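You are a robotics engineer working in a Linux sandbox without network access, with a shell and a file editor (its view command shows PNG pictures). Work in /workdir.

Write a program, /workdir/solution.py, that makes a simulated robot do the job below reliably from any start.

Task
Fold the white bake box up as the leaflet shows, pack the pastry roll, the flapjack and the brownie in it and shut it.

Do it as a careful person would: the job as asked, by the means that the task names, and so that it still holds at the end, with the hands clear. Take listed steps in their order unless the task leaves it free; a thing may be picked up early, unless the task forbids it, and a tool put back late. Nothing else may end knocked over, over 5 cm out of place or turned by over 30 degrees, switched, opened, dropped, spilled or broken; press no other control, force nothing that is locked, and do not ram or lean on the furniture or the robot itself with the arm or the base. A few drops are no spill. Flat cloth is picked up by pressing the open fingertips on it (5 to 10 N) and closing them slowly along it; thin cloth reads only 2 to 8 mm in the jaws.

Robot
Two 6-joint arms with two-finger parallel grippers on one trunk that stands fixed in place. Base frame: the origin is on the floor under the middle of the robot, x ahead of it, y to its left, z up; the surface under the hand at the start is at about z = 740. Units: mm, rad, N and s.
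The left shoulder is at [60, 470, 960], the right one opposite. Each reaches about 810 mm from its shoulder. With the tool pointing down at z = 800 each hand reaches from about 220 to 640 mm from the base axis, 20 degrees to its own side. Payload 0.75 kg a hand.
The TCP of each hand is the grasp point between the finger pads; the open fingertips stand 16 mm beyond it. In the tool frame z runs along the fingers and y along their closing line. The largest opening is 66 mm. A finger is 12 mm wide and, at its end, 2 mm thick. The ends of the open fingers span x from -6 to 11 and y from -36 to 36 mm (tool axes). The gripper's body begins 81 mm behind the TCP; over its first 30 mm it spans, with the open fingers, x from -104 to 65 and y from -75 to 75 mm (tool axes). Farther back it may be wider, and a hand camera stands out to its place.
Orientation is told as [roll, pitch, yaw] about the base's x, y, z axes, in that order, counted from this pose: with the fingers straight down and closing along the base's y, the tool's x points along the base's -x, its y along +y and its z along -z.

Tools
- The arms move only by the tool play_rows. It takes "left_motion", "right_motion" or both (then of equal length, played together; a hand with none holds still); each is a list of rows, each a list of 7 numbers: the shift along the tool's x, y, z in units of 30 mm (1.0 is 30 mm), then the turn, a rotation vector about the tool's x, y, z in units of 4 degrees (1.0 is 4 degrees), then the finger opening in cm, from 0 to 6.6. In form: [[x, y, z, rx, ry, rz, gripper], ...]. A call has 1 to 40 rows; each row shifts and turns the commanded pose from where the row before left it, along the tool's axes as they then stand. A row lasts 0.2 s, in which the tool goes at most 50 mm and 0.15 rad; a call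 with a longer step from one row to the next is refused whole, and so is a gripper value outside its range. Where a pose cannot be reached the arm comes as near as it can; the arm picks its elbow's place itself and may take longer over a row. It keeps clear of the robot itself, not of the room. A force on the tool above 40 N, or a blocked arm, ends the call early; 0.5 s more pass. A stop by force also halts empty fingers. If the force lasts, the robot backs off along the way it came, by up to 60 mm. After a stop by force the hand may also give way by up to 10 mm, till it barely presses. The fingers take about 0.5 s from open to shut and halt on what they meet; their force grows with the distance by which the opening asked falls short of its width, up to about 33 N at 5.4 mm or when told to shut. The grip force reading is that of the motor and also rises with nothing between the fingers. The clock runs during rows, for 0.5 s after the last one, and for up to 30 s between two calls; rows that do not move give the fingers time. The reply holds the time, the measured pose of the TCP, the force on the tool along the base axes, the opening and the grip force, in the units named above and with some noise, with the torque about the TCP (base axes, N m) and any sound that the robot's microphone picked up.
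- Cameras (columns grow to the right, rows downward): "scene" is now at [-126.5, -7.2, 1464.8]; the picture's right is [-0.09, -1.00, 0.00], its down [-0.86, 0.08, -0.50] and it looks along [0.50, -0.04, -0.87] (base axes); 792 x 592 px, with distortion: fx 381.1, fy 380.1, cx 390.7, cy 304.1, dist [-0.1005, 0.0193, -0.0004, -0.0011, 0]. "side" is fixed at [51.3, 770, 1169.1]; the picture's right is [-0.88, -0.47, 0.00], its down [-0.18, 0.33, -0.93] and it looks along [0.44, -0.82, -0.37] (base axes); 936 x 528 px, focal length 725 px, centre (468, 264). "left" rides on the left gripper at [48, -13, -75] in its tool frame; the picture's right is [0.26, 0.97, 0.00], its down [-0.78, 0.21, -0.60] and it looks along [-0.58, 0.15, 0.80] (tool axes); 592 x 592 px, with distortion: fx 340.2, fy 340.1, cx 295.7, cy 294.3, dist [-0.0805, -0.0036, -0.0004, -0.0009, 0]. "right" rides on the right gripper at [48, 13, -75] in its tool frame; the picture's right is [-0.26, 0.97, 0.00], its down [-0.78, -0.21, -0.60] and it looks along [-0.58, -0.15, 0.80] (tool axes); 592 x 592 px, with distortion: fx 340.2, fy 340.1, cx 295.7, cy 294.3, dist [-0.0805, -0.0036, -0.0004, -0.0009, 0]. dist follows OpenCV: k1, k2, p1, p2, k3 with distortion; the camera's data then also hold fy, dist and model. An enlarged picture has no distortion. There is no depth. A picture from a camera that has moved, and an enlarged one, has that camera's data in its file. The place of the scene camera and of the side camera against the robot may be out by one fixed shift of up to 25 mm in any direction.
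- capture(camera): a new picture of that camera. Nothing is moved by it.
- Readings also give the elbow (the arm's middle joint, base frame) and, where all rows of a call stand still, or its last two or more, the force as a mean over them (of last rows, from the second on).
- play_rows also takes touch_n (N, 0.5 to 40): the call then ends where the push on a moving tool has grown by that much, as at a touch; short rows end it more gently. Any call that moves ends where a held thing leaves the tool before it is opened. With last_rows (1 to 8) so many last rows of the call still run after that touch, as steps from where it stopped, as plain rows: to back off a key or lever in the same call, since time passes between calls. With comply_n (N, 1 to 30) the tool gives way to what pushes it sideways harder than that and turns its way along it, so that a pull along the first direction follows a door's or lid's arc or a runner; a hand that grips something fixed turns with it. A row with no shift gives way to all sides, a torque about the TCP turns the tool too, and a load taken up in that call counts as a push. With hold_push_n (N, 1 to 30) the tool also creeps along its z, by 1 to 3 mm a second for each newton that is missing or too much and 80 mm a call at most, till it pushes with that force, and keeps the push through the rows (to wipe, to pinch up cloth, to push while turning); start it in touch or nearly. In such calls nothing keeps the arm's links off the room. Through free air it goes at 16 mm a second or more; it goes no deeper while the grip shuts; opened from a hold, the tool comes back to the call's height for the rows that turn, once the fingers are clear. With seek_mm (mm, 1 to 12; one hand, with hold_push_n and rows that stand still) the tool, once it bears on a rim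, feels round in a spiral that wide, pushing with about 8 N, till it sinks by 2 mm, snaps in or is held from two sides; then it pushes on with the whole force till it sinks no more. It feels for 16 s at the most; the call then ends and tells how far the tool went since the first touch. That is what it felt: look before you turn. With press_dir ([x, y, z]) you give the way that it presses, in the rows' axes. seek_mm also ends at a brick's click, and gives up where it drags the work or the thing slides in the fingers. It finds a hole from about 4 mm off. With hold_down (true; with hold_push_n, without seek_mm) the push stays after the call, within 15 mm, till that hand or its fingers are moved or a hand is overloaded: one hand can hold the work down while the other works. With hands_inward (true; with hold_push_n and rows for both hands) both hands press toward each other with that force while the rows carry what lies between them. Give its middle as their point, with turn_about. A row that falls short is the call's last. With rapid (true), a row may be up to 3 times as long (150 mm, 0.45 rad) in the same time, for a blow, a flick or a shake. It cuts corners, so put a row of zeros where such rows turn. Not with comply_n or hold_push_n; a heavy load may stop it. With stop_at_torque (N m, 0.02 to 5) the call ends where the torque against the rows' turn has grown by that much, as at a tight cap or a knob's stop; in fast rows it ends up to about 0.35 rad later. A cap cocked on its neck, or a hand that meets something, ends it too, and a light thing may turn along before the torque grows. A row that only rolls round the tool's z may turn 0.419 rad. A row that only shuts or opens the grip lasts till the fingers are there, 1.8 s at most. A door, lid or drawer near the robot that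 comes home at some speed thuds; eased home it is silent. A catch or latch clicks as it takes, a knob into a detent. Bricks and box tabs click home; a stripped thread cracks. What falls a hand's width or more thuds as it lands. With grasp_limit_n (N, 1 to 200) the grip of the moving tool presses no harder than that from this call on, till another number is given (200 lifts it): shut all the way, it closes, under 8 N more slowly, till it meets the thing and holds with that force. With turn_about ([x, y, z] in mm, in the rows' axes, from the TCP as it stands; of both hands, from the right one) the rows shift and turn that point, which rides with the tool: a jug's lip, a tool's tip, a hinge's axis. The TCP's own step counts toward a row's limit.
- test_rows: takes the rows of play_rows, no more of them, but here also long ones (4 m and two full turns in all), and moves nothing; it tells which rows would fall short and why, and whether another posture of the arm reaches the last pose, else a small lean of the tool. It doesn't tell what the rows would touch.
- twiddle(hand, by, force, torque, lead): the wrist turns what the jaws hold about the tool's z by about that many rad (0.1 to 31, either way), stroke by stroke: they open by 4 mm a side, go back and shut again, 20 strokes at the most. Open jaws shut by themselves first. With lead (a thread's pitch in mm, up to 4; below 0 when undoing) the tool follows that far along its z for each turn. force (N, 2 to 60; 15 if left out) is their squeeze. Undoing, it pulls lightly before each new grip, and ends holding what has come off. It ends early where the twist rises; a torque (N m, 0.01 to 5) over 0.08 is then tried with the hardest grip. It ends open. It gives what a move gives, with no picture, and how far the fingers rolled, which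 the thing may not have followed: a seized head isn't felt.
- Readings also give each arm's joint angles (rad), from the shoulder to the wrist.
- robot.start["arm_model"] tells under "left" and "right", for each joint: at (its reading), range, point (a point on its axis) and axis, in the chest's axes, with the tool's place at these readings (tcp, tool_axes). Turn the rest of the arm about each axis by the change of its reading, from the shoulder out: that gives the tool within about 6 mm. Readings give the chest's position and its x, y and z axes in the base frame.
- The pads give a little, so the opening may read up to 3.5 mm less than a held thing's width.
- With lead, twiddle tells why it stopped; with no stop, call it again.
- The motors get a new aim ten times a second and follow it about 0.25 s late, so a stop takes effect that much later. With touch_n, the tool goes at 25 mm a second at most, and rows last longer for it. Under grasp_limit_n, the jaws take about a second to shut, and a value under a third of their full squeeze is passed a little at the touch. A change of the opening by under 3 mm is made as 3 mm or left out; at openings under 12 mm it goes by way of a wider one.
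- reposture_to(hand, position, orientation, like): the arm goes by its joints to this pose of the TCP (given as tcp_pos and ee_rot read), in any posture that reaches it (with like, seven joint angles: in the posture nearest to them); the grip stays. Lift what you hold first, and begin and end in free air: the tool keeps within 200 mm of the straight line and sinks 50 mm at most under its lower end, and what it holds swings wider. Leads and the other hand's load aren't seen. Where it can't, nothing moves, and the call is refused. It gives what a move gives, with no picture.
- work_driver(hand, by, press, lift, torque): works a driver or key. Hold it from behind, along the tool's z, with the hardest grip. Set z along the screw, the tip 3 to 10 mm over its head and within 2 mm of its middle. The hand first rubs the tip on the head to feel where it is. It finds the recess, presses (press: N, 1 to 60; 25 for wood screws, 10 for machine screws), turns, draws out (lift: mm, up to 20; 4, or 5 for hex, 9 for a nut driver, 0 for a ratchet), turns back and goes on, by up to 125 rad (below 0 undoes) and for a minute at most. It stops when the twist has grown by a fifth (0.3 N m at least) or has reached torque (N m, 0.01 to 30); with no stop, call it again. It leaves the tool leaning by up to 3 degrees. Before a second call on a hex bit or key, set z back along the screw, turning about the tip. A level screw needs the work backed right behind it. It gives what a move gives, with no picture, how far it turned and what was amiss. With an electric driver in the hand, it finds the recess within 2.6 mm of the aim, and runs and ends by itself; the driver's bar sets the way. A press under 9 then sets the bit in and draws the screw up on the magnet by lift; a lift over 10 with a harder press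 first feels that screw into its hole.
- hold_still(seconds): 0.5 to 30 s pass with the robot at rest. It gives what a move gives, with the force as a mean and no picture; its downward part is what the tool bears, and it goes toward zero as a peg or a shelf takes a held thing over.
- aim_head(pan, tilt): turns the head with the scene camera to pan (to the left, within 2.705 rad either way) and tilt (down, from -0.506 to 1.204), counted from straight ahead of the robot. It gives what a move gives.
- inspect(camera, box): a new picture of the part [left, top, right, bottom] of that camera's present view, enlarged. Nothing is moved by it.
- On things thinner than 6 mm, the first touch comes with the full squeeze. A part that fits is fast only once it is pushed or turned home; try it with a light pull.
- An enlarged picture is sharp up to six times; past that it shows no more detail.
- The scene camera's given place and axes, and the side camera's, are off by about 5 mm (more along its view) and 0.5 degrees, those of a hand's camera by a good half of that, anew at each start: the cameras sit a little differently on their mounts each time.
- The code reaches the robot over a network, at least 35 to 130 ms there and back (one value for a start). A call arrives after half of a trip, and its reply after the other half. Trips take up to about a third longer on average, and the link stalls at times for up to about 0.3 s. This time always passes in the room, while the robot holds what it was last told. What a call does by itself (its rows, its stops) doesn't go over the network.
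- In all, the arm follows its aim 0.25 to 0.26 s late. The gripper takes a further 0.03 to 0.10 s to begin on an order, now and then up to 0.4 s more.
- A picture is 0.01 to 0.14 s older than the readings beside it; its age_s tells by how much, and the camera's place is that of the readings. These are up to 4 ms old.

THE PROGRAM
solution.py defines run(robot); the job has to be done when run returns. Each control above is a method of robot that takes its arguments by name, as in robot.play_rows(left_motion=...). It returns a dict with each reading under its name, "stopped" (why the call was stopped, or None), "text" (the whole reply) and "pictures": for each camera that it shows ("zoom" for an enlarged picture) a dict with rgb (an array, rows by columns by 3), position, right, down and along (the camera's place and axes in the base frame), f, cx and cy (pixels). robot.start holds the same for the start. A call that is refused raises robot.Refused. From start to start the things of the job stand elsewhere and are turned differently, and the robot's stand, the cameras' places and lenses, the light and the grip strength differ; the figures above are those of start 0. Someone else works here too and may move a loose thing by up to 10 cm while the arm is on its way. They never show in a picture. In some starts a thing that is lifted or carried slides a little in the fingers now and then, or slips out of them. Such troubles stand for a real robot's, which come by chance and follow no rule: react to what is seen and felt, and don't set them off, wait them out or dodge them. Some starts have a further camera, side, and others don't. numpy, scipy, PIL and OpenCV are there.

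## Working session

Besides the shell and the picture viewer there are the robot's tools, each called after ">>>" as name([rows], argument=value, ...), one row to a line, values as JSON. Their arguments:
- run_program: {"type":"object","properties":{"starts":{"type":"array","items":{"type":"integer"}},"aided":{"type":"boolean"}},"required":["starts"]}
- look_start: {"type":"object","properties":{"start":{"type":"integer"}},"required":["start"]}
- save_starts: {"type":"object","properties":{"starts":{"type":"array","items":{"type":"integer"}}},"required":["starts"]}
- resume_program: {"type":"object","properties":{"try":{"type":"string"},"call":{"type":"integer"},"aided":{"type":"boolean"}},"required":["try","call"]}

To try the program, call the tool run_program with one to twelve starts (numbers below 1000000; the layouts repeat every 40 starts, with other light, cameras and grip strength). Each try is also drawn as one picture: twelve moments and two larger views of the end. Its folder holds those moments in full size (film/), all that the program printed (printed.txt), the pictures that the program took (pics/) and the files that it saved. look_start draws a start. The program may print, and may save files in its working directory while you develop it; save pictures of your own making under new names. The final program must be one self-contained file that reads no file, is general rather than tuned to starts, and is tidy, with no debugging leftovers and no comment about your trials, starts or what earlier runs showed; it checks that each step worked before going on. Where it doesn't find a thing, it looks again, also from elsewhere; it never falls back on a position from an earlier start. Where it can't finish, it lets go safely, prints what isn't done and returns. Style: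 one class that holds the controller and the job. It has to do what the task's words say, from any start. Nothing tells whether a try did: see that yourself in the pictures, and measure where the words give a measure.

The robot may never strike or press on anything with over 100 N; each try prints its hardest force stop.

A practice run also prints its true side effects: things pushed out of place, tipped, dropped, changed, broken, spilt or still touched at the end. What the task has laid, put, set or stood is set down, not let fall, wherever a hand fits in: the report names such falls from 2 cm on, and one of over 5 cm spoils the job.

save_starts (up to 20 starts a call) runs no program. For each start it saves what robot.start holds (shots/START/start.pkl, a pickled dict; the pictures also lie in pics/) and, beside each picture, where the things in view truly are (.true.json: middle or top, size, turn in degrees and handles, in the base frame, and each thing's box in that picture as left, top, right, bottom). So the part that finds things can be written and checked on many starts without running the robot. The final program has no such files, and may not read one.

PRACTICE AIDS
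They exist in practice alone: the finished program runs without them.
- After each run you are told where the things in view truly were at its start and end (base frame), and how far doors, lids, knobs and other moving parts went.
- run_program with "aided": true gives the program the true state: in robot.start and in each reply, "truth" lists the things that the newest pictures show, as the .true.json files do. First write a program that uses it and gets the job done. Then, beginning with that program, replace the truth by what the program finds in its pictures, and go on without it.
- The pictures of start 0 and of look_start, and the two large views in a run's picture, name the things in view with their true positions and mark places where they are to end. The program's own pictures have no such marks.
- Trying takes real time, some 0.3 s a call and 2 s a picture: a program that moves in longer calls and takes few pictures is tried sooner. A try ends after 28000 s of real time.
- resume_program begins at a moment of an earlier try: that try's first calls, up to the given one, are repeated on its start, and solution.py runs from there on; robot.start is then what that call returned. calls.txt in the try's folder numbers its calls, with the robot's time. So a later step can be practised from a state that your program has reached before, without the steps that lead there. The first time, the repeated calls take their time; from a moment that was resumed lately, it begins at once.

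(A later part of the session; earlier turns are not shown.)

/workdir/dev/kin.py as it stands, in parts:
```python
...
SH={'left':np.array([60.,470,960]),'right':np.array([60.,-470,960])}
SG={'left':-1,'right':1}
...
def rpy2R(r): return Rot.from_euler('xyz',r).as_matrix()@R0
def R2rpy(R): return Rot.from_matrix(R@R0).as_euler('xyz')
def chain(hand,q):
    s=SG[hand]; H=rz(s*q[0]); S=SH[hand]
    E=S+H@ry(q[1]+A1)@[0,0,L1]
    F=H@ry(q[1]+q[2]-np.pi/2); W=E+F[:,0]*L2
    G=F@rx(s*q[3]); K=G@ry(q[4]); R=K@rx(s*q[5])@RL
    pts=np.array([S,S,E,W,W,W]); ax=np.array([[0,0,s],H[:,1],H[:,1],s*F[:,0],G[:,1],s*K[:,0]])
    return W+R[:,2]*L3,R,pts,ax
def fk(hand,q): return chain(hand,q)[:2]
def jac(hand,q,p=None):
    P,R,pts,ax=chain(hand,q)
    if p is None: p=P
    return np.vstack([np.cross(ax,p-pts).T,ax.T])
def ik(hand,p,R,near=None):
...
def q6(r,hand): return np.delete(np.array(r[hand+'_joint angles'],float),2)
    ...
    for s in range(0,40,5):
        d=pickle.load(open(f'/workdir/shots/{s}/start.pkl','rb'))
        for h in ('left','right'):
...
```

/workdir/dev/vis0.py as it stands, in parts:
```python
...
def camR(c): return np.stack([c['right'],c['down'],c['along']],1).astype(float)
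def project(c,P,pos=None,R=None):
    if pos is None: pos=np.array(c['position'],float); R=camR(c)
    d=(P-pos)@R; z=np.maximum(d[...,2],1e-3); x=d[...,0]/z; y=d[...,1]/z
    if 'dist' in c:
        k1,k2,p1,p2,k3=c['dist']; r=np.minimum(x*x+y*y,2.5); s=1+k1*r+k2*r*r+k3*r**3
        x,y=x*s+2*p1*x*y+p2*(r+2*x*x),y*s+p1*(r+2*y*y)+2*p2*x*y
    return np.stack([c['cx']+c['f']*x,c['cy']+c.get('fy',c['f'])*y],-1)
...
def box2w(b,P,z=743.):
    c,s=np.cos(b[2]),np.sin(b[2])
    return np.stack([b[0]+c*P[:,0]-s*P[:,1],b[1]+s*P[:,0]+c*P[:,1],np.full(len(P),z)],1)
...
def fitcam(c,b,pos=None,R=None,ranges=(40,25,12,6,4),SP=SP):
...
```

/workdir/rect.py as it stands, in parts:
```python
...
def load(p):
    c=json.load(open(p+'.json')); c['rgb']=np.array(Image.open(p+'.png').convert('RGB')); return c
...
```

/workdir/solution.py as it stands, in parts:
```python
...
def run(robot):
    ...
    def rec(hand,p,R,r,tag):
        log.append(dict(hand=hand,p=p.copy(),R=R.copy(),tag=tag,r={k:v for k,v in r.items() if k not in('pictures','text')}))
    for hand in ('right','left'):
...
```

View /workdir/v/a.png

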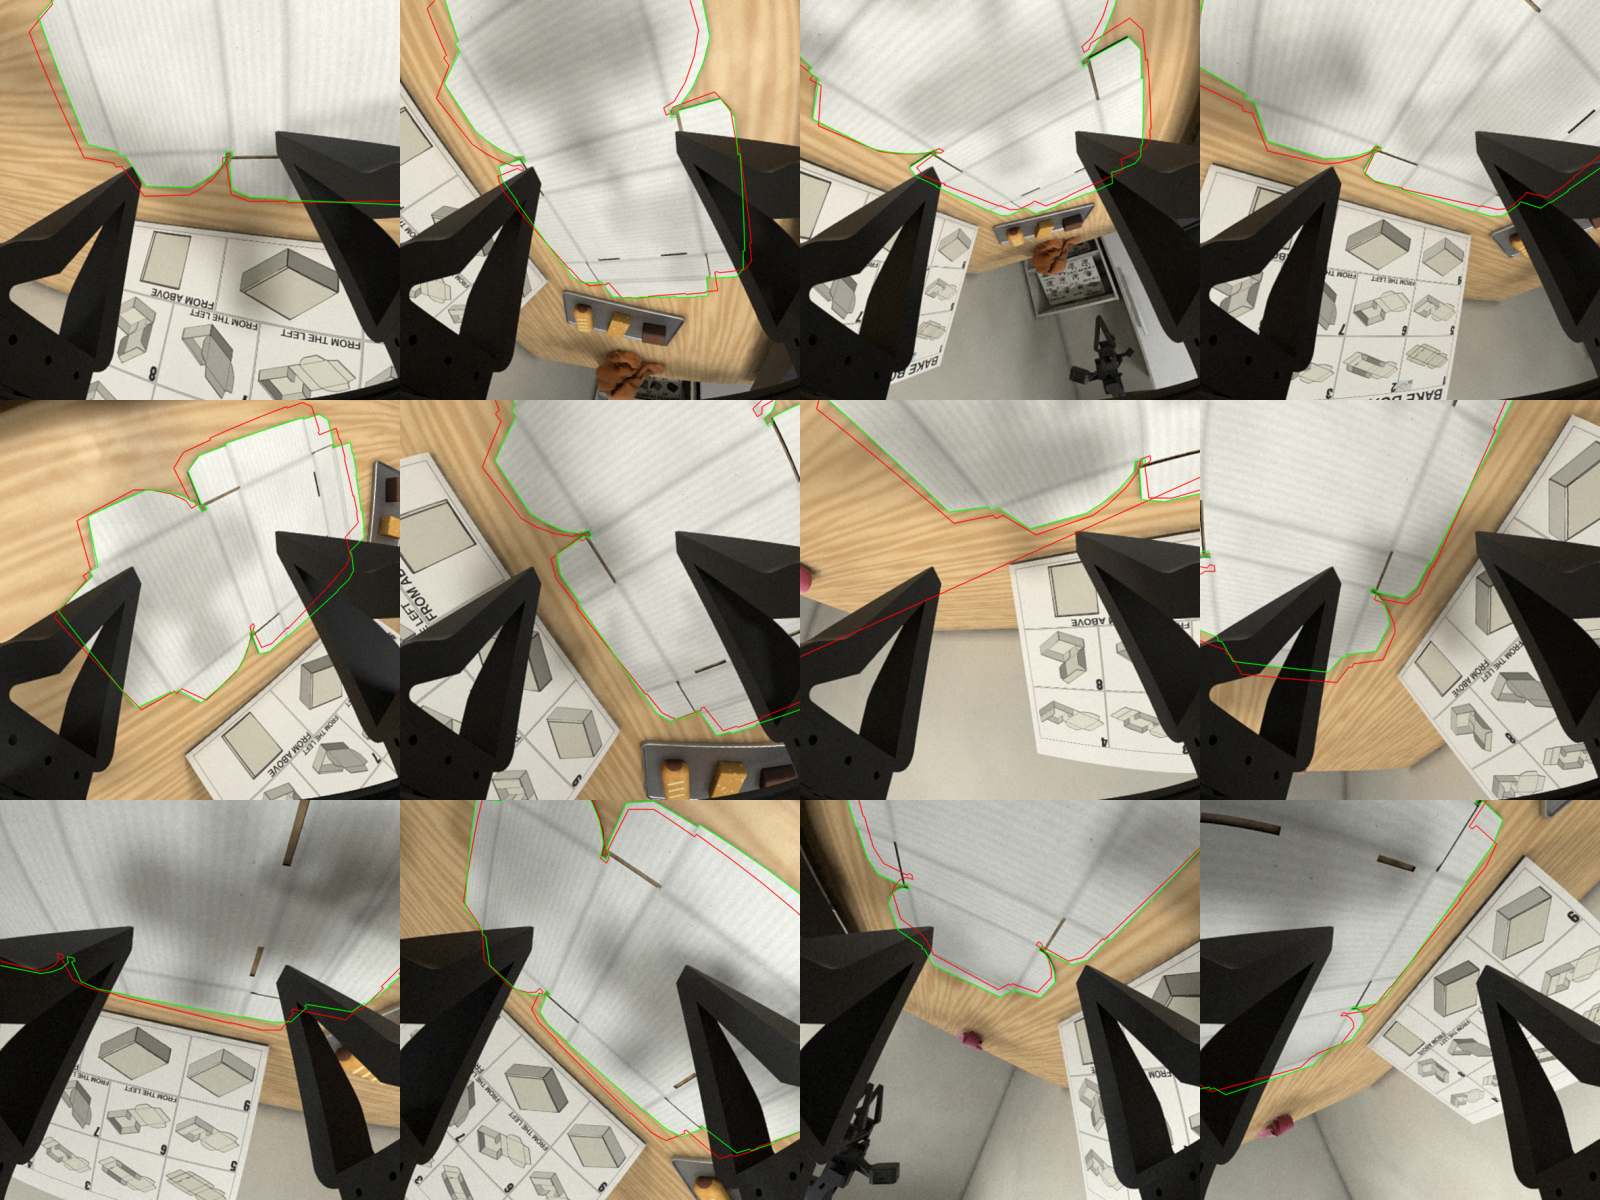

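```bash
cd /workdir; cat > dev/an3.py <<'EOF'
import pickle,sys; sys.path.insert(0,'dev')
from kin import *; from vis0 import *
np.set_printoptions(precision=2,suppress=True,linewidth=200)
log=pickle.load(open('runs/005_start0/log.pkl','rb'))
b=[388.3,-37,np.radians(4.3)]
def grav(hand,q):
    P,R,pts,ax=chain(hand,q); E=pts[2]; W=pts[3]; S=pts[0]
    ms=[(0.8,S+0.6*(E-S),1),(0.9,E+0.6*(W-E),2),(0.65,W+R[:,2]*85-R[:,0]*10,5)]
    t=np.zeros(6)
    for m,c,k in ms:
        for j in range(k+1): t[j]+=ax[j]@np.cross((c-pts[j])/1000,[0,0,-9.81*m])
    return t
for hand in ('right','left'):
    D=[]; prev=None
    for i,l in enumerate(log):
        if 'pic' not in l or l['hand']!=hand: continue
        c=l['pic']; o=fitcam(c,b); pos,R,ok,r,m=o
        if ok.sum()<60: continue
        q=q6(l['r'],hand); p,Rt=fk(hand,q)
        dq=q-q6(log[i-2]['r'],hand)
        P=box2w(b,SP[ok]); u=project(c,P,pos,R); t=project(c,box2w(b,(SP+SN[:,::-1]*[1,-1])[ok]),pos,R)-u; n=t[:,::-1]*[1,-1]; n/=np.linalg.norm(n,axis=1)[:,None]
        g=abs(r)<0.6
        D.append(dict(c=c,q=q,dq=dq,P=P[g],m=m[ok][g],n=n[g],cp=Rt.T@(c['position']-p),cR=Rt.T@camR(c),g=grav(hand,q),pos=pos,R=R))
    print(np.array([d['cp'] for d in D]).mean(0),np.array([d['cp'] for d in D]).std(0))
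    cp=np.mean([d['cp'] for d in D],0); cR=Rot.from_matrix([d['cR'] for d in D]).mean().as_matrix(); print(cR.round(4).tolist())
    for mode in ('off','off+base','off+flex','off+back','off+flex+back','off+flex+base','off+flex+scale'):
        def pose(x,d):
            q=d['q']+np.radians(x[:6])
            if 'flex' in mode: q=q+np.radians(x[12:18])*d['g']
            if 'back' in mode: q=q+np.radians(x[18:24])*np.sign(d['dq'])
            if 'scale' in mode: q=q+np.radians(x[18:24])*(d['q']-D[0]['q'])
            p,R=fk(hand,q)
            if 'base' in mode:
                B=Rot.from_rotvec(np.radians(x[27:30])).as_matrix(); p=SH[hand]+B@(p-SH[hand])+x[24:27]; R=B@R
            return p+R@(cp+x[6:9]),R@Rot.from_rotvec(np.radians(x[9:12])).as_matrix()@cR
        def res(x):
            return np.concatenate([((project(d['c'],d['P'],*pose(x,d))-d['m'])*d['n']).sum(1) for d in D]+[x*np.r_[[.1]*6,[.3]*3,[2]*3,[.3]*18]])
        o=least_squares(res,np.zeros(30)); x=o.x
        e=np.array([np.r_[pose(x,d)[0]-d['pos'],np.degrees(Rot.from_matrix(pose(x,d)[1]@d['R'].T).as_rotvec())] for d in D])
        print(hand,mode,'rms %.2f'%o.fun[:-30].std(),'off',x[:6],'cam',x[6:12],'\n    flex',x[12:18],'back',x[18:24],'base',x[24:],'e',e.std(0))
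EOF
python3 dev/an3.py
```

```text
[ 48.08  12.25 -75.65] [0.67 0.55 0.36]
[[-0.2568, -0.7752, -0.5772], [0.9665, -0.2055, -0.1539], [0.0007, -0.5973, 0.802]]
right off rms 0.55 off [ 0.81  0.27 -0.36 -2.29  0.39 -1.77] cam [ 2.38 -0.39 -2.42  0.27 -0.37  0.01] 
    flex [0. 0. 0. 0. 0. 0.] back [0. 0. 0. 0. 0. 0.] base [0. 0. 0. 0. 0. 0.] e [0.8  1.02 0.92 0.16 0.19 0.15]
right off+base rms 0.45 off [ 0.66 -0.23 -0.28 -2.26  0.58 -1.87] cam [ 2.71 -0.83 -3.08  0.21 -0.43  0.02] 
    flex [ 0.  0. -0.  0. -0. -0.] back [-0. -0.  0.  0.  0. -0.] base [ 0.66  1.62 -1.03 -0.27  0.28  0.07] e [0.86 1.05 0.85 0.16 0.19 0.14]
right off+flex rms 0.39 off [ 0.82  0.73 -1.04 -2.26  0.44 -1.78] cam [ 2.35 -0.65 -2.59  0.26 -0.38  0.02] 
    flex [ 0.   -0.06  0.19  0.02 -0.1  -0.43] back [0. 0. 0. 0. 0. 0.] base [0. 0. 0. 0. 0. 0.] e [1.03 0.96 0.75 0.16 0.21 0.15]
right off+back rms 0.50 off [ 0.8   0.34 -0.45 -2.27  0.43 -1.79] cam [ 2.7  -0.29 -2.77  0.28 -0.41  0.01] 
    flex [ 0. -0. -0. -0. -0. -0.] back [-0.01 -0.06 -0.02 -0.02  0.02 -0.03] base [0. 0. 0. 0. 0. 0.] e [0.95 1.04 0.9  0.16 0.2  0.14]
right off+flex+back rms 0.38 off [ 0.81  0.74 -1.06 -2.25  0.46 -1.79] cam [ 2.43 -0.61 -2.67  0.27 -0.39  0.02] 
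    flex [-0.   -0.06  0.19  0.   -0.06  0.09] back [-0.01  0.    0.01 -0.01  0.01 -0.01] base [0. 0. 0. 0. 0. 0.] e [1.03 0.95 0.75 0.16 0.21 0.14]
right off+flex+base rms 0.37 off [ 0.67  0.21 -0.84 -2.27  0.41 -1.85] cam [ 2.34 -0.86 -2.68  0.24 -0.37  0.02] 
    flex [ 0.   -0.03  0.22  0.08 -0.02 -0.14] back [ 0.  0.  0. -0.  0.  0.] base [ 0.58  1.32 -0.39 -0.05  0.11  0.08] e [0.88 0.96 0.75 0.18 0.18 0.15]
right off+flex+scale rms 0.37 off [ 0.81  0.2  -1.01 -2.27  0.3  -1.78] cam [ 2.3  -0.44 -2.72  0.31 -0.36  0.02] 
    flex [ 0.   -0.    0.22  0.14 -0.4  -0.43] back [-0.08 -0.39 -0.06  0.08 -0.12 -0.  ] base [0. 0. 0. 0. 0. 0.] e [1.   0.91 0.71 0.16 0.2  0.15]
[ 48.29 -12.1  -74.48] [0.67 0.4  0.46]
[[0.257, -0.775, -0.5774], [0.9664, 0.2066, 0.1529], [0.0008, -0.5973, 0.802]]
left off rms 0.77 off [ 0.76  0.28 -0.27 -2.25 -0.01 -1.1 ] cam [-3.89 -4.22  2.97 -0.36 -0.09  0.1 ] 
    flex [0. 0. 0. 0. 0. 0.] back [0. 0. 0. 0. 0. 0.] base [0. 0. 0. 0. 0. 0.] e [0.8  0.64 1.07 0.09 0.21 0.08]
left off+base rms 0.40 off [ 0.73  0.38  0.09 -2.22 -0.07 -0.98] cam [-3.56 -3.81  1.69 -0.23 -0.14  0.09] 
    flex [ 0.  0.  0. -0. -0. -0.] back [ 0.  0.  0. -0.  0. -0.] base [ 0.71 -2.5  -1.08 -0.06 -0.44 -0.08] e [0.58 0.39 0.68 0.09 0.2  0.11]
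left off+flex rms 0.66 off [ 0.77  0.9  -0.75 -2.31  0.14 -1.02] cam [-3.58 -4.34  1.71 -0.35 -0.15  0.1 ] 
    flex [ 0.   -0.05  0.05 -0.02 -0.03  2.87] back [0. 0. 0. 0. 0. 0.] base [0. 0. 0. 0. 0. 0.] e [0.97 0.85 0.95 0.13 0.23 0.11]
left off+back rms 0.63 off [ 0.76  0.43 -0.39 -2.31  0.03 -0.99] cam [-3.89 -4.41  1.87 -0.29 -0.05  0.1 ] 
    flex [-0.  0.  0.  0.  0. -0.] back [-0.   -0.04 -0.02  0.05 -0.09 -0.05] base [0. 0. 0. 0. 0. 0.] e [0.84 0.62 1.04 0.1  0.24 0.11]
left off+flex+back rms 0.47 off [ 0.82  1.02 -0.4  -2.38  0.14 -0.87] cam [-3.94 -4.34  3.05 -0.32 -0.12  0.1 ] 
    flex [ 0.   -0.1  -0.    0.77  0.29  2.79] back [ 0.01  0.13  0.    0.11 -0.01 -0.12] base [0. 0. 0. 0. 0. 0.] e [0.96 0.67 1.03 0.11 0.26 0.14]
left off+flex+base rms 0.37 off [ 0.74  0.64 -0.28 -2.25  0.01 -0.91] cam [-3.57 -3.86  1.02 -0.23 -0.16  0.09] 
    flex [-0.   -0.03  0.09 -0.05 -0.35  1.09] back [ 0. -0. -0.  0. -0.  0.] base [ 0.62 -2.3  -1.65 -0.03 -0.46 -0.09] e [0.62 0.36 0.63 0.09 0.22 0.11]
left off+flex+scale rms 0.42 off [ 0.7   0.88 -1.85 -2.3   0.07 -1.15] cam [-3.51 -4.19  0.98 -0.33 -0.08  0.1 ] 
    flex [ 0.   -0.02  0.33 -0.23  0.19  6.06] back [-0.37  0.19  0.39 -0.11  0.03 -0.11] base [0. 0. 0. 0. 0. 0.] e [0.83 0.54 0.96 0.12 0.24 0.11]
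```

```bash
cd /workdir; cat > dev/an4.py <<'EOF'
import pickle,sys; sys.path.insert(0,'dev')
from kin import *
np.set_printoptions(precision=2,suppress=True,linewidth=200)
log=pickle.load(open('runs/005_start0/log.pkl','rb'))
def grav(hand,q):
    P,R,pts,ax=chain(hand,q); E=pts[2]; W=pts[3]; S=pts[0]
    ms=[(0.8,S+0.6*(E-S),1),(0.9,E+0.6*(W-E),2),(0.65,W+R[:,2]*85-R[:,0]*10,5)]
    t=np.zeros(6)
    for m,c,k in ms:
        for j in range(k+1): t[j]+=ax[j]@np.cross((c-pts[j])/1000,[0,0,-9.81*m])
    return t
for hand in ('right','left'):
  L=[l for l in log if l['hand']==hand]; D=[]; prev=None
  for l in L:
    q=q6(l['r'],hand); qc=ik(hand,l['p'],l['R'],q)
    # finer reading from pose
    q2=ik(hand,np.array(l['r'][hand+'_tcp_pos']),rpy2R(l['r'][hand+'_ee_rot']),q)
    if l['tag']=='rest': D.append((qc-prev,(qc-q)*1000,grav(hand,q),q,(qc-qf)*1000))
    if l['tag']=='far': qf=q
    else: prev=qc
  dq,e,g,q,ef=map(np.array,zip(*D))
  for j in range(6):
    ok=abs(dq[:,j])>0.08; s=np.sign(dq[ok,j]); G=g[ok,j]
    A=np.stack([s,G,s*abs(G),np.ones(len(s))],1) if j in(1,2) else np.stack([s,G,np.ones(len(s))],1)
    x=np.linalg.lstsq(A,e[ok,j],rcond=None)[0]
    print(hand,j,ok.sum(),x,'res %.1f'%(A@x-e[ok,j]).std(),'g range',G.min().round(2),G.max().round(2),'far-rest',((ef-e)[ok,j]*s).mean().round(1))
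    if j in(1,2):
        o=np.argsort(G); print('   ',[(int(a),round(float(b),1),int(c)) for a,b,c in zip(s[o],G[o],e[ok,j][o])])
EOF
python3 dev/an4.py
```

```text
right 0 20 [2.49 0.   4.22] res 2.5 g range 0.0 0.0 far-rest 0.3
right 1 21 [16.23 -3.09  0.85  1.23] res 2.0 g range 4.54 8.9 far-rest 1.3
    [(-1, 4.5, -35), (-1, 4.5, -33), (-1, 5.0, -35), (-1, 5.3, -35), (-1, 5.7, -35), (-1, 5.7, -33), (1, 6.1, 3), (-1, 6.1, -40), (1, 6.9, 1), (-1, 7.1, -45), (1, 7.3, 3), (-1, 7.4, -43), (-1, 7.7, -45), (-1, 7.8, -46), (1, 8.2, -1), (1, 8.4, -2), (1, 8.4, 0), (1, 8.5, 0), (1, 8.6, -3), (1, 8.7, -6), (1, 8.9, 0)]
right 2 20 [ 47.25  -4.44 -11.31  -2.84] res 3.5 g range 2.63 3.67 far-rest 2.2
    [(1, 2.6, -2), (1, 2.7, 1), (1, 2.8, 5), (1, 3.0, -2), (1, 3.0, 0), (1, 3.0, 0), (1, 3.1, -2), (1, 3.1, -7), (-1, 3.2, -30), (1, 3.2, -6), (1, 3.2, -5), (1, 3.2, -10), (-1, 3.3, -25), (-1, 3.4, -28), (-1, 3.4, -23), (-1, 3.5, -24), (-1, 3.5, -27), (-1, 3.6, -17), (-1, 3.6, -33), (-1, 3.7, -25)]
right 3 22 [  1.82 -23.29   2.03] res 2.8 g range -0.24 0.25 far-rest 1.5
right 4 19 [ 5.07 -1.64  5.19] res 3.9 g range -0.12 0.24 far-rest 1.3
right 5 24 [  4.55 -28.14   2.54] res 3.5 g range -0.03 0.04 far-rest 0.8
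left 0 21 [2.68 0.   3.62] res 2.2 g range 0.0 0.0 far-rest 0.6
left 1 23 [17.42 -2.88  0.59 -3.37] res 3.3 g range 3.96 9.28 far-rest 1.2
    [(-1, 4.0, -36), (-1, 4.3, -38), (-1, 4.5, -33), (-1, 4.7, -37), (-1, 5.3, -36), (-1, 5.4, -43), (-1, 5.7, -39), (-1, 5.8, -38), (-1, 6.3, -39), (1, 6.4, -2), (-1, 6.4, -44), (1, 6.8, -1), (1, 6.9, -2), (1, 7.4, -5), (-1, 7.6, -48), (1, 7.9, -3), (1, 8.0, -6), (1, 8.1, 3), (1, 8.4, 1), (-1, 8.5, -51), (1, 8.6, -8), (1, 9.0, -4), (1, 9.3, -14)]
left 2 23 [ 8.56 -2.25 -0.62 -3.24] res 5.2 g range 2.45 3.63 far-rest 2.1
    [(1, 2.4, 3), (1, 2.5, -4), (-1, 2.5, -13), (1, 2.6, -5), (1, 2.6, -2), (1, 2.8, -4), (1, 2.8, -2), (1, 2.9, -3), (1, 2.9, 0), (1, 2.9, -4), (1, 3.0, -1), (-1, 3.0, -14), (-1, 3.1, -17), (-1, 3.1, -13), (1, 3.1, 0), (-1, 3.2, -22), (-1, 3.2, -13), (-1, 3.4, -26), (1, 3.4, -6), (-1, 3.4, -27), (-1, 3.5, -16), (-1, 3.5, -20), (-1, 3.6, -1)]
left 3 21 [  2.53 -10.99  -1.16] res 3.8 g range -0.35 0.35 far-rest 1.6
left 4 23 [  3.21 -11.92   4.62] res 4.4 g range -0.19 0.29 far-rest 1.2
left 5 24 [ 3.67 33.72  4.64] res 7.7 g range -0.04 0.04 far-rest 0.9
```

```bash
cd /workdir; cat > dev/an5.py <<'EOF'
import pickle,sys; sys.path.insert(0,'dev'); sys.path.insert(0,'.')
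from kin import *; from vis0 import *
from rect import load
from PIL import Image
out=[]
for f in ('046_right','048_right'):
    c=load('runs/004_start0/pics/'+f)
    im=(255*(c['rgb']/255.)**0.45).astype(np.uint8)[140:400,130:500]
    out.append(cv2.resize(im,None,fx=3,fy=3,interpolation=cv2.INTER_CUBIC))
Image.fromarray(np.vstack(out)).save('v/a.png')
EOF
python3 dev/an5.py
```

```text
(no output)
```

View /workdir/v/a.png

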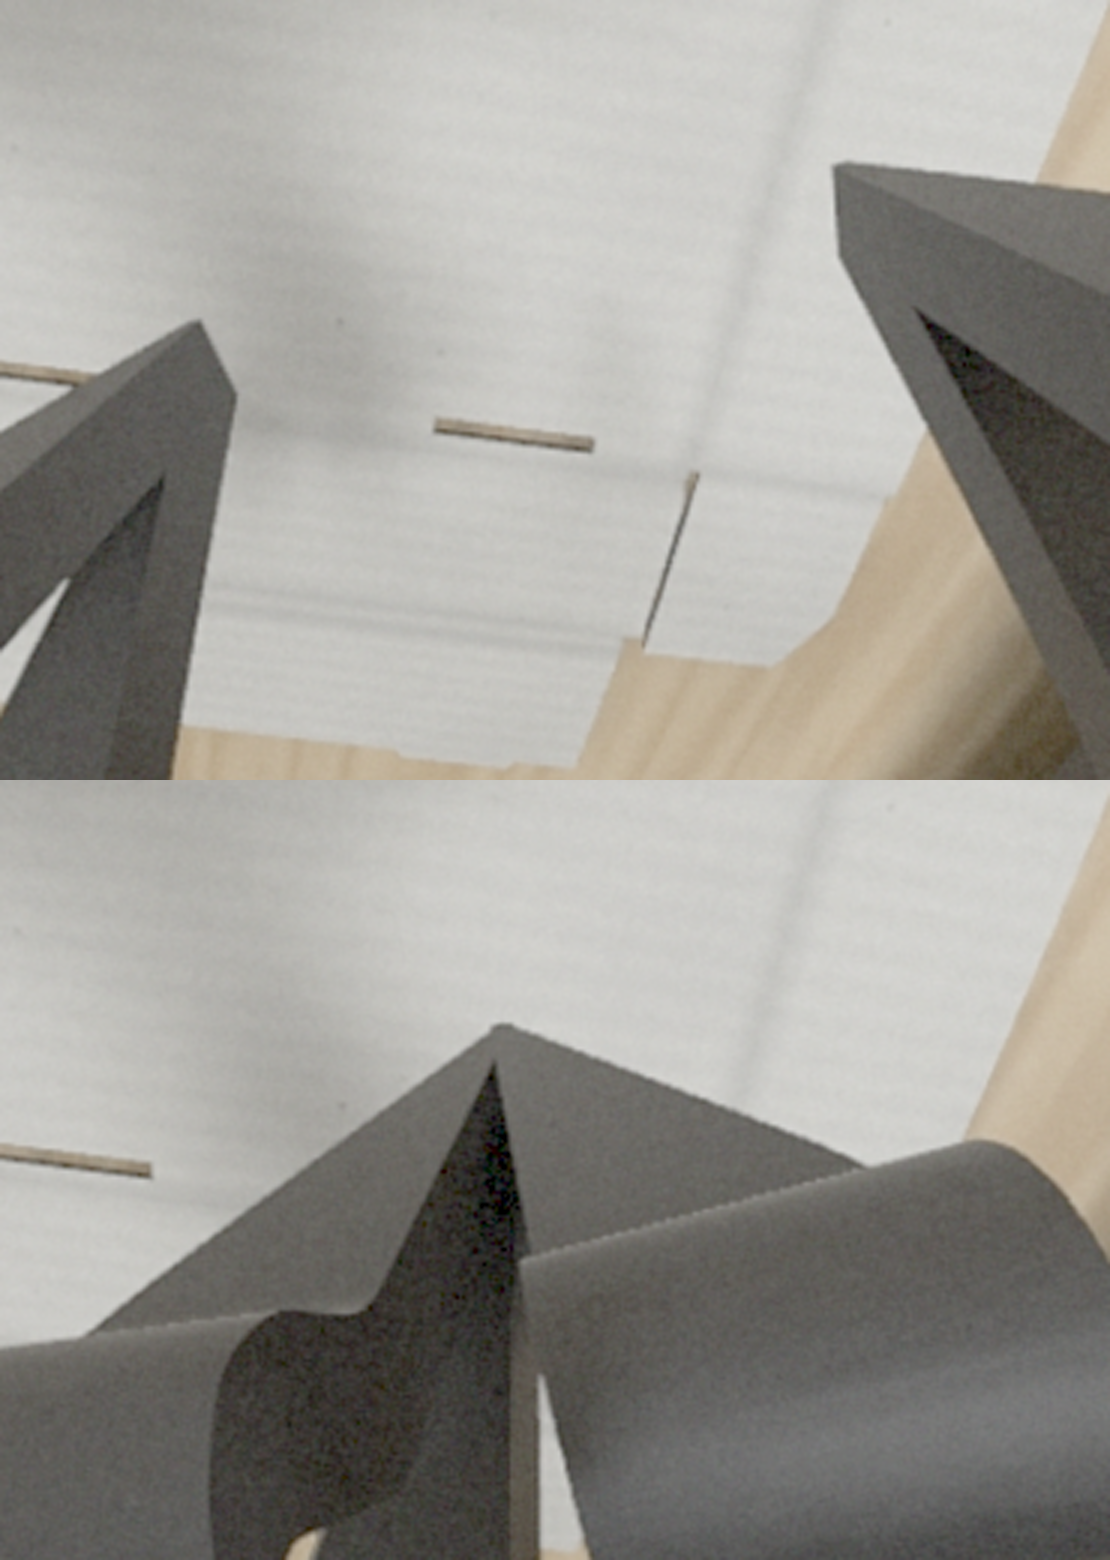

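```bash
cd /workdir; cat > dev/an6.py <<'EOF'
import pickle,sys; sys.path.insert(0,'dev'); sys.path.insert(0,'.')
from kin import *; from vis0 import *
from PIL import Image
np.set_printoptions(precision=3,suppress=True,linewidth=200)
def edges(g,w):
    x0,x1,zt,y0,a,al,t,b,be=g; E=[]
    for s in (1,-1):
        h=w/2+y0
        E+=[([x0,s*h,zt],[x1,s*h,zt],[0,0,1],6),([x0,s*h,zt],[x0-a*40,s*(h+al*40),zt-40],[-1,0,0],12),([x1,s*(h+t),zt],[x1+b*25,s*(h+t+be*25),zt-25],[0,s,0.4],10)]
    P=[];T=[];O=[]
    for A,B,o,n in E:
        A=np.array(A);B=np.array(B); L=np.linalg.norm(B-A)
        for u in np.linspace(1.5/L,1-1.5/L,n): P.append(A+u*(B-A)); T.append((B-A)/L); O.append(o)
    return np.array(P),np.array(T),np.array(O,float)
g=np.array([-3.5,8.5,16,0,0.36,0.05,1.0,0.36,0.42])
D=[]
for s in range(40):
    d=pickle.load(open(f'shots/{s}/start.pkl','rb'))
    for h in ('left','right'):
        c=d['pictures'][h]; R=rpy2R(d[h+'_ee_rot']); p=np.array(d[h+'_tcp_pos'])
        D.append(dict(c=c,h=h,cp=R.T@(c['position']-p),cR=R.T@camR(c),w=d[h+'_opening'],x=np.zeros(6),L=np.log(cv2.GaussianBlur(c['rgb'].astype(np.float32).mean(2),(0,0),0.7)+10),G=cv2.GaussianBlur(c['rgb'].astype(np.float32).mean(2),(0,0),0.7)))
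print([ (d['cp'].round(1),d['c']['f']) for d in D[:6]])
def cam(d,x): return d['cp']+x[:3],Rot.from_rotvec(np.radians(x[3:])).as_matrix()@d['cR']
def measure(d,rg):
    P,T,O=edges(g,d['w']); cm=cam(d,d['x']); u=project(d['c'],P,*cm); t=project(d['c'],P+T*.1,*cm)-u; n=t[:,::-1]*[1,-1]; n/=np.linalg.norm(n,axis=1)[:,None]
    n*=np.sign(((project(d['c'],P+O*.1,*cm)-u)*n).sum(1))[:,None]
    s=np.arange(-rg-1,rg+1.01,0.25); G=(u[:,None]+n[:,None]*s[None,:,None]).astype(np.float32)
    pb=cv2.remap(d['G'],G[...,0],G[...,1],cv2.INTER_LINEAR); dd=(pb[:,8:]-pb[:,:-8]); sc=dd*(pb[:,:-8]<60); k=sc.argmax(1)
    d['m']=u+n*s[4:-4][k][:,None]; d['n']=n; d['ok']=sc.max(1)>15
def res(d,x,g):
    P,T,O=edges(g,d['w']); return (((project(d['c'],P,*cam(d,x))-d['m'])*d['n']).sum(1))*d['ok']
for it,rg in enumerate((25,15,8,4,3,3,3)):
    for d in D:
        measure(d,rg)
        d['x']=least_squares(lambda x:np.r_[res(d,x,g),x*np.r_[[.1]*3,[1]*3]*rg/3],d['x'],loss='cauchy',f_scale=rg/6).x
    if it>=2:
        # joint Gauss-Newton
        n=len(D); H=np.zeros((9+6*n,)*2); bb=np.zeros(9+6*n)
        for i,d in enumerate(D):
            r=res(d,d['x'],g); w=1/(1+(r/0.5)**2)/0.09
            J=np.stack([(res(d,d['x'],g+e*1e-4)-r)/1e-4 for e in np.eye(9)]+[(res(d,d['x']+e*1e-4,g)-r)/1e-4 for e in np.eye(6)],1)
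            ix=np.r_[0:9,9+6*i:15+6*i]; H[np.ix_(ix,ix)]+=J.T@(J*w[:,None]); bb[ix]-=J.T@(w*r)
            pr=1/np.r_[[2.5]*3,[.3]*3]**2; H[ix[9:],ix[9:]]+=pr; bb[ix[9:]]-=pr*d['x']
        H[:9,:9]+=np.eye(9)*1e-2
        dx=np.linalg.solve(H,bb); g=g+dx[:9]
        for i,d in enumerate(D): d['x']=d['x']+dx[9+6*i:15+6*i]
    X=np.array([d['x'] for d in D]); print(g,np.median([np.abs(res(d,d['x'],g)[d['ok']]).mean() for d in D]).round(2),X.mean(0),X.std(0))
print(X[:2])
EOF
python3 dev/an6.py
```

```text
[(array([ 47.2, -12. , -74.2]), 340.2), (array([ 47.9,  12.2, -75.3]), 340.2), (array([ 48.6, -13.6, -74.1]), 340.2), (array([ 49.2,  12.8, -75.4]), 340.2), (array([ 48.8, -13.5, -73.8]), 340.2), (array([ 49.1,  13.3, -75.3]), 340.2)]
[-3.5   8.5  16.    0.    0.36  0.05  1.    0.36  0.42] 4.0 [-1.892 -0.028  6.526 -0.066  0.028 -0.07 ] [2.381 1.633 2.538 0.493 0.497 0.438]
[-3.5   8.5  16.    0.    0.36  0.05  1.    0.36  0.42] 4.54 [-2.381  0.262  8.519  0.077  0.121 -0.001] [2.468 2.071 3.145 0.622 0.744 0.136]
[ 8.221 15.448 -5.065 -6.603  0.354  0.085 12.879  0.378 -0.519] 2.32 [-0.015  0.202  0.016  0.01   0.002  0.009] [2.032 2.823 2.472 0.176 0.279 0.426]
[ 5.996 13.002  3.234 -4.503  0.31   0.074 13.434  0.372 -0.379] 1.07 [ 0.004  0.146 -0.006 -0.013  0.03  -0.015] [2.118 2.23  2.819 0.262 0.296 0.625]
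[ 6.382 12.803  2.465 -4.976  0.33   0.085 11.588  0.372 -0.308] 0.26 [-0.     0.119  0.001 -0.001 -0.009 -0.034] [2.116 2.599 2.708 0.195 0.233 0.333]
[ 4.354 11.17   6.466 -3.598  0.337  0.088 10.529  0.355 -0.205] 0.23 [ 0.003  0.127 -0.003  0.    -0.002 -0.026] [2.133 2.259 2.832 0.189 0.231 0.279]
[ 2.684 10.115  9.509 -2.489  0.347  0.093  8.977  0.325 -0.077] 0.21 [ 0.002  0.12  -0.002 -0.007  0.001 -0.031] [2.25  2.069 2.897 0.173 0.218 0.195]
[[-1.309 -2.597  1.538 -0.223 -0.35   0.176]
 [ 2.887 -1.834 -3.449  0.197  0.042 -0.038]]
```

```bash
cd /workdir; cat > dev/an7.py <<'EOF'
import pickle,sys; sys.path.insert(0,'dev'); sys.path.insert(0,'.')
from kin import *; from vis0 import *
np.set_printoptions(precision=2,suppress=True,linewidth=200)
d=pickle.load(open('shots/0/start.pkl','rb')); c=d['pictures']['right']
cR=np.array([[-0.2568, -0.7752, -0.5772], [0.9665, -0.2055, -0.1539], [0.0007, -0.5973, 0.802]]); cp=np.array([48+2.4,13-1.3,-75.3-2.5])
def px(u,v): return np.array([u,v])/3+[130,140]-1/3
for a,b in (((834,166),(200,320)),((840,256),(237,394))):
    def res(x): return np.r_[project(c,x[:3]+[0,33,0],cp,cR)-px(*a),project(c,x[:3]-[0,33,0],cp,cR)-px(*b)]
    o=least_squares(res,[0,0,16.]); print(o.x,o.fun)
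def onplane(p,n,d0):
    o=least_squares(lambda x:np.r_[project(c,x,cp,cR)-p,x@n-d0],[0,0,16.]); return o.x
for p in ((848,162),(1108,191),(1108,295),(1108,750)):
    print(p,[onplane(px(*p),np.array([0,0,1.]),z) for z in (16,0,-10,-20)])
for p in ((0,420),(0,490),(175,778)):
    print(p,[onplane(px(*p),np.array([0,0,1.]),z) for z in (16,0,-10,-20)])
print('closed',onplane(px(503,1024-780),np.array([0,0,1.]),16))
EOF
python3 dev/an7.py
```

```text
[ 8.57  1.   16.89] [-0.02 -0.09  0.02  0.09]
[-1.27  0.93 17.18] [-0.05 -0.22  0.06  0.24]
(848, 162) [array([ 9.01, 35.14, 16.  ]), array([16.07, 31.14,  0.  ]), array([ 20.48,  28.64, -10.  ]), array([ 24.9 ,  26.15, -20.  ])]
(1108, 191) [array([-0.08, 60.58, 16.  ]), array([ 8.53, 52.24, -0.  ]), array([ 13.91,  47.03, -10.  ]), array([ 19.29,  41.82, -20.  ])]
(1108, 295) [array([-12.15,  61.47,  16.  ]), array([-1.48, 52.98,  0.  ]), array([  5.19,  47.67, -10.  ]), array([ 11.86,  42.37, -20.  ])]
(1108, 750) [array([-93.61,  69.71,  16.  ]), array([-69.04,  59.81,  -0.  ]), array([-53.69,  53.63, -10.  ]), array([-38.34,  47.44, -20.  ])]
(0, 420) [array([  3.32, -59.2 ,  16.  ]), array([ 11.35, -47.11,  -0.  ]), array([ 16.37, -39.55, -10.  ]), array([ 21.39, -31.99, -20.  ])]
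(0, 490) [array([ -5.66, -64.68,  16.  ]), array([  3.91, -51.65,  -0.  ]), array([  9.88, -43.51, -10.  ]), array([ 15.86, -35.37, -20.  ])]
(175, 778) [array([-62.07, -69.01,  16.  ]), array([-42.88, -55.24,   0.  ]), array([-30.89, -46.64, -10.  ]), array([-18.9 , -38.03, -20.  ])]
closed [ 9.03  1.15 16.  ]
```

```bash
cd /workdir; sed -i 's/^g=np.array.*/g=np.array([-2.3,7.6,16,0,0.35,0.07,1.3,0.34,0.5])/; s/enumerate((25,15,8,4,3,3,3))/enumerate((25,15,8,6,4,3,3,3,3))/; s/H\[:9,:9\]+=np.eye(9)\*1e-2/H[:9,:9]+=np.eye(9)*1; H[3,3]+=1e8/' dev/an6.py; python3 dev/an6.py
```

```text
[(array([ 47.2, -12. , -74.2]), 340.2), (array([ 47.9,  12.2, -75.3]), 340.2), (array([ 48.6, -13.6, -74.1]), 340.2), (array([ 49.2,  12.8, -75.4]), 340.2), (array([ 48.8, -13.5, -73.8]), 340.2), (array([ 49.1,  13.3, -75.3]), 340.2)]
[-2.3   7.6  16.    0.    0.35  0.07  1.3   0.34  0.5 ] 2.67 [-0.825  0.143  2.408  0.002 -0.11  -0.022] [2.485 1.739 2.831 0.086 0.617 0.25 ]
[-2.3   7.6  16.    0.    0.35  0.07  1.3   0.34  0.5 ] 2.87 [-1.159  0.204  2.063  0.018  0.007  0.01 ] [2.536 1.915 2.931 0.207 0.836 0.27 ]
[-1.199  8.225 16.338 -0.     0.346  0.093  3.494  0.333 -0.111] 0.82 [-0.135  0.14  -0.026  0.007  0.002 -0.026] [2.477 1.846 3.051 0.204 0.246 0.289]
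[-1.06   8.452 16.424 -0.     0.348  0.093  3.291  0.303  0.015] 0.19 [-0.029  0.031 -0.007 -0.026 -0.008 -0.08 ] [2.471 1.838 3.131 0.147 0.17  0.189]
[-1.049  8.539 16.41  -0.     0.348  0.093  3.013  0.268  0.162] 0.18 [-0.008  0.064  0.001 -0.022 -0.004 -0.059] [2.496 1.826 3.107 0.152 0.167 0.168]
[-1.059  8.589 16.402 -0.     0.346  0.092  2.815  0.237  0.291] 0.17 [-0.003  0.07   0.001 -0.018 -0.007 -0.058] [2.497 1.831 3.099 0.151 0.172 0.17 ]
[-1.061  8.628 16.384 -0.     0.348  0.093  2.662  0.217  0.372] 0.17 [-0.003  0.086  0.001 -0.013 -0.005 -0.05 ] [2.523 1.828 3.083 0.149 0.166 0.167]
[-1.066  8.636 16.366 -0.     0.349  0.094  2.602  0.21   0.401] 0.16 [-0.     0.089  0.001 -0.011 -0.01  -0.048] [2.539 1.833 3.068 0.157 0.164 0.172]
[-1.072  8.614 16.359 -0.     0.35   0.094  2.658  0.208  0.409] 0.16 [ 0.002  0.095  0.001 -0.011 -0.01  -0.045] [2.541 1.852 3.066 0.155 0.16  0.174]
[[-1.693 -3.524  1.488 -0.112 -0.183  0.31 ]
 [ 3.534 -0.894 -3.313  0.242 -0.33  -0.043]]
```

```bash
cd /workdir; cat > dev/an8.py <<'EOF'
import pickle,sys; sys.path.insert(0,'dev')
from kin import *
from an4 import grav
np.set_printoptions(precision=2,suppress=True,linewidth=200)
log=pickle.load(open('runs/005_start0/log.pkl','rb'))
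print('-----')
for hand in ('right','left'):
  L=[l for l in log if l['hand']==hand and l['tag'] not in('far','rep')]
  for pt in ('tcp','wrist'):
    E=[];T=[];G=[]
    for l in L:
        q=q6(l['r'],hand); q=ik(hand,np.array(l['r'][hand+'_tcp_pos']),rpy2R(l['r'][hand+'_ee_rot']),q); qc=ik(hand,l['p'],l['R'],q)
        P,R=fk(hand,q); J=jac(hand,q,P if pt=='tcp' else P-200*R[:,2]); J[:3]/=1000
        E.append(qc-q); T.append(J.T@np.r_[l['r'][hand+'_contact_force'],l['r'][hand+'_wrist_torque']]); G.append(grav(hand,q))
    E,T,G=map(np.array,(E,T,G))
    for j in range(6):
        A=np.stack([T[:,j],G[:,j],np.ones(len(E))],1); x=np.linalg.lstsq(A,E[:,j]*1000,rcond=None)[0]
        print(hand,pt,j,x,'res %.1f of %.1f'%((A@x-E[:,j]*1000).std(),E[:,j].std()*1000),'T std %.2f'%T[:,j].std())
# camera pose against readings
for hand in ('right','left'):
    X=[]
    for l in log:
        if 'pic' in l and l['hand']==hand:
            c=l['pic']; cR=np.array([[-0.2568*SG[hand], -0.7752, -0.5772], [0.9665, -0.2060*SG[hand], -0.1534*SG[hand]], [0.0007, -0.5973, 0.802]])
            R=np.stack([c['right'],c['down'],c['along']],1)@cR.T
            X.append(np.r_[R.T@(c['position']-l['r'][hand+'_tcp_pos']),1000*(R2rpy(R)-l['r'][hand+'_ee_rot'])])
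    print(np.mean(X,0),np.std(X,0))
EOF
python3 dev/an8.py | sed -n '/-----/,$p'
```

```text
-----
right tcp 0 [-1.03  0.    3.34] res 2.4 of 2.5 T std 0.56
right tcp 1 [ -3.66   5.78 -58.69] res 14.5 of 15.4 T std 1.24
right tcp 2 [-1.85 -0.56 -6.19] res 5.4 of 7.8 T std 3.00
right tcp 3 [ -1.74 -29.29   1.01] res 2.6 of 3.2 T std 0.18
right tcp 4 [ 0.76 -4.04  1.87] res 4.7 of 4.9 T std 2.00
right tcp 5 [-28.4  -21.89   1.87] res 4.0 of 4.1 T std 0.04
right wrist 0 [-1.77  0.    3.37] res 2.5 of 2.5 T std 0.32
right wrist 1 [-7.87 -2.   -2.84] res 3.3 of 15.4 T std 1.96
right wrist 2 [-4.   -6.91 14.55] res 6.2 of 7.8 T std 1.10
right wrist 3 [ -5.44 -27.49   0.94] res 2.6 of 3.2 T std 0.07
right wrist 4 [-8.1   8.03  1.45] res 4.4 of 4.9 T std 0.28
right wrist 5 [-28.4  -21.89   1.87] res 4.0 of 4.1 T std 0.04
left tcp 0 [-1.04  0.    2.31] res 2.5 of 2.6 T std 0.67
left tcp 1 [ -5.77   6.53 -59.33] res 9.8 of 12.8 T std 1.11
left tcp 2 [ -1.31   3.65 -19.46] res 5.0 of 5.8 T std 2.37
left tcp 3 [ -2.51 -14.55   0.16] res 3.2 of 3.5 T std 0.19
left tcp 4 [ -0.46 -17.67   2.42] res 4.5 of 4.7 T std 1.56
left tcp 5 [-22.65  33.45   1.83] res 5.1 of 5.2 T std 0.04
left wrist 0 [-2.98  0.    2.48] res 2.4 of 2.6 T std 0.34
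left wrist 1 [-7.62 -1.74 -4.99] res 3.4 of 12.8 T std 1.70
left wrist 2 [ -3.08   1.12 -11.78] res 5.0 of 5.8 T std 0.95
left wrist 3 [-14.76 -11.57  -0.34] res 3.1 of 3.5 T std 0.07
left wrist 4 [ -4.14 -12.6    1.9 ] res 4.4 of 4.7 T std 0.28
left wrist 5 [-22.65  33.45   1.83] res 5.1 of 5.2 T std 0.04
[ 47.85  12.29 -75.27  -0.45   0.66   0.94] [0.55 0.52 0.29 0.8  0.99 0.62]
[ 47.84 -12.34 -73.91  -0.34  -0.29  -1.29] [0.57 0.42 0.33 1.06 0.83 0.43]
```

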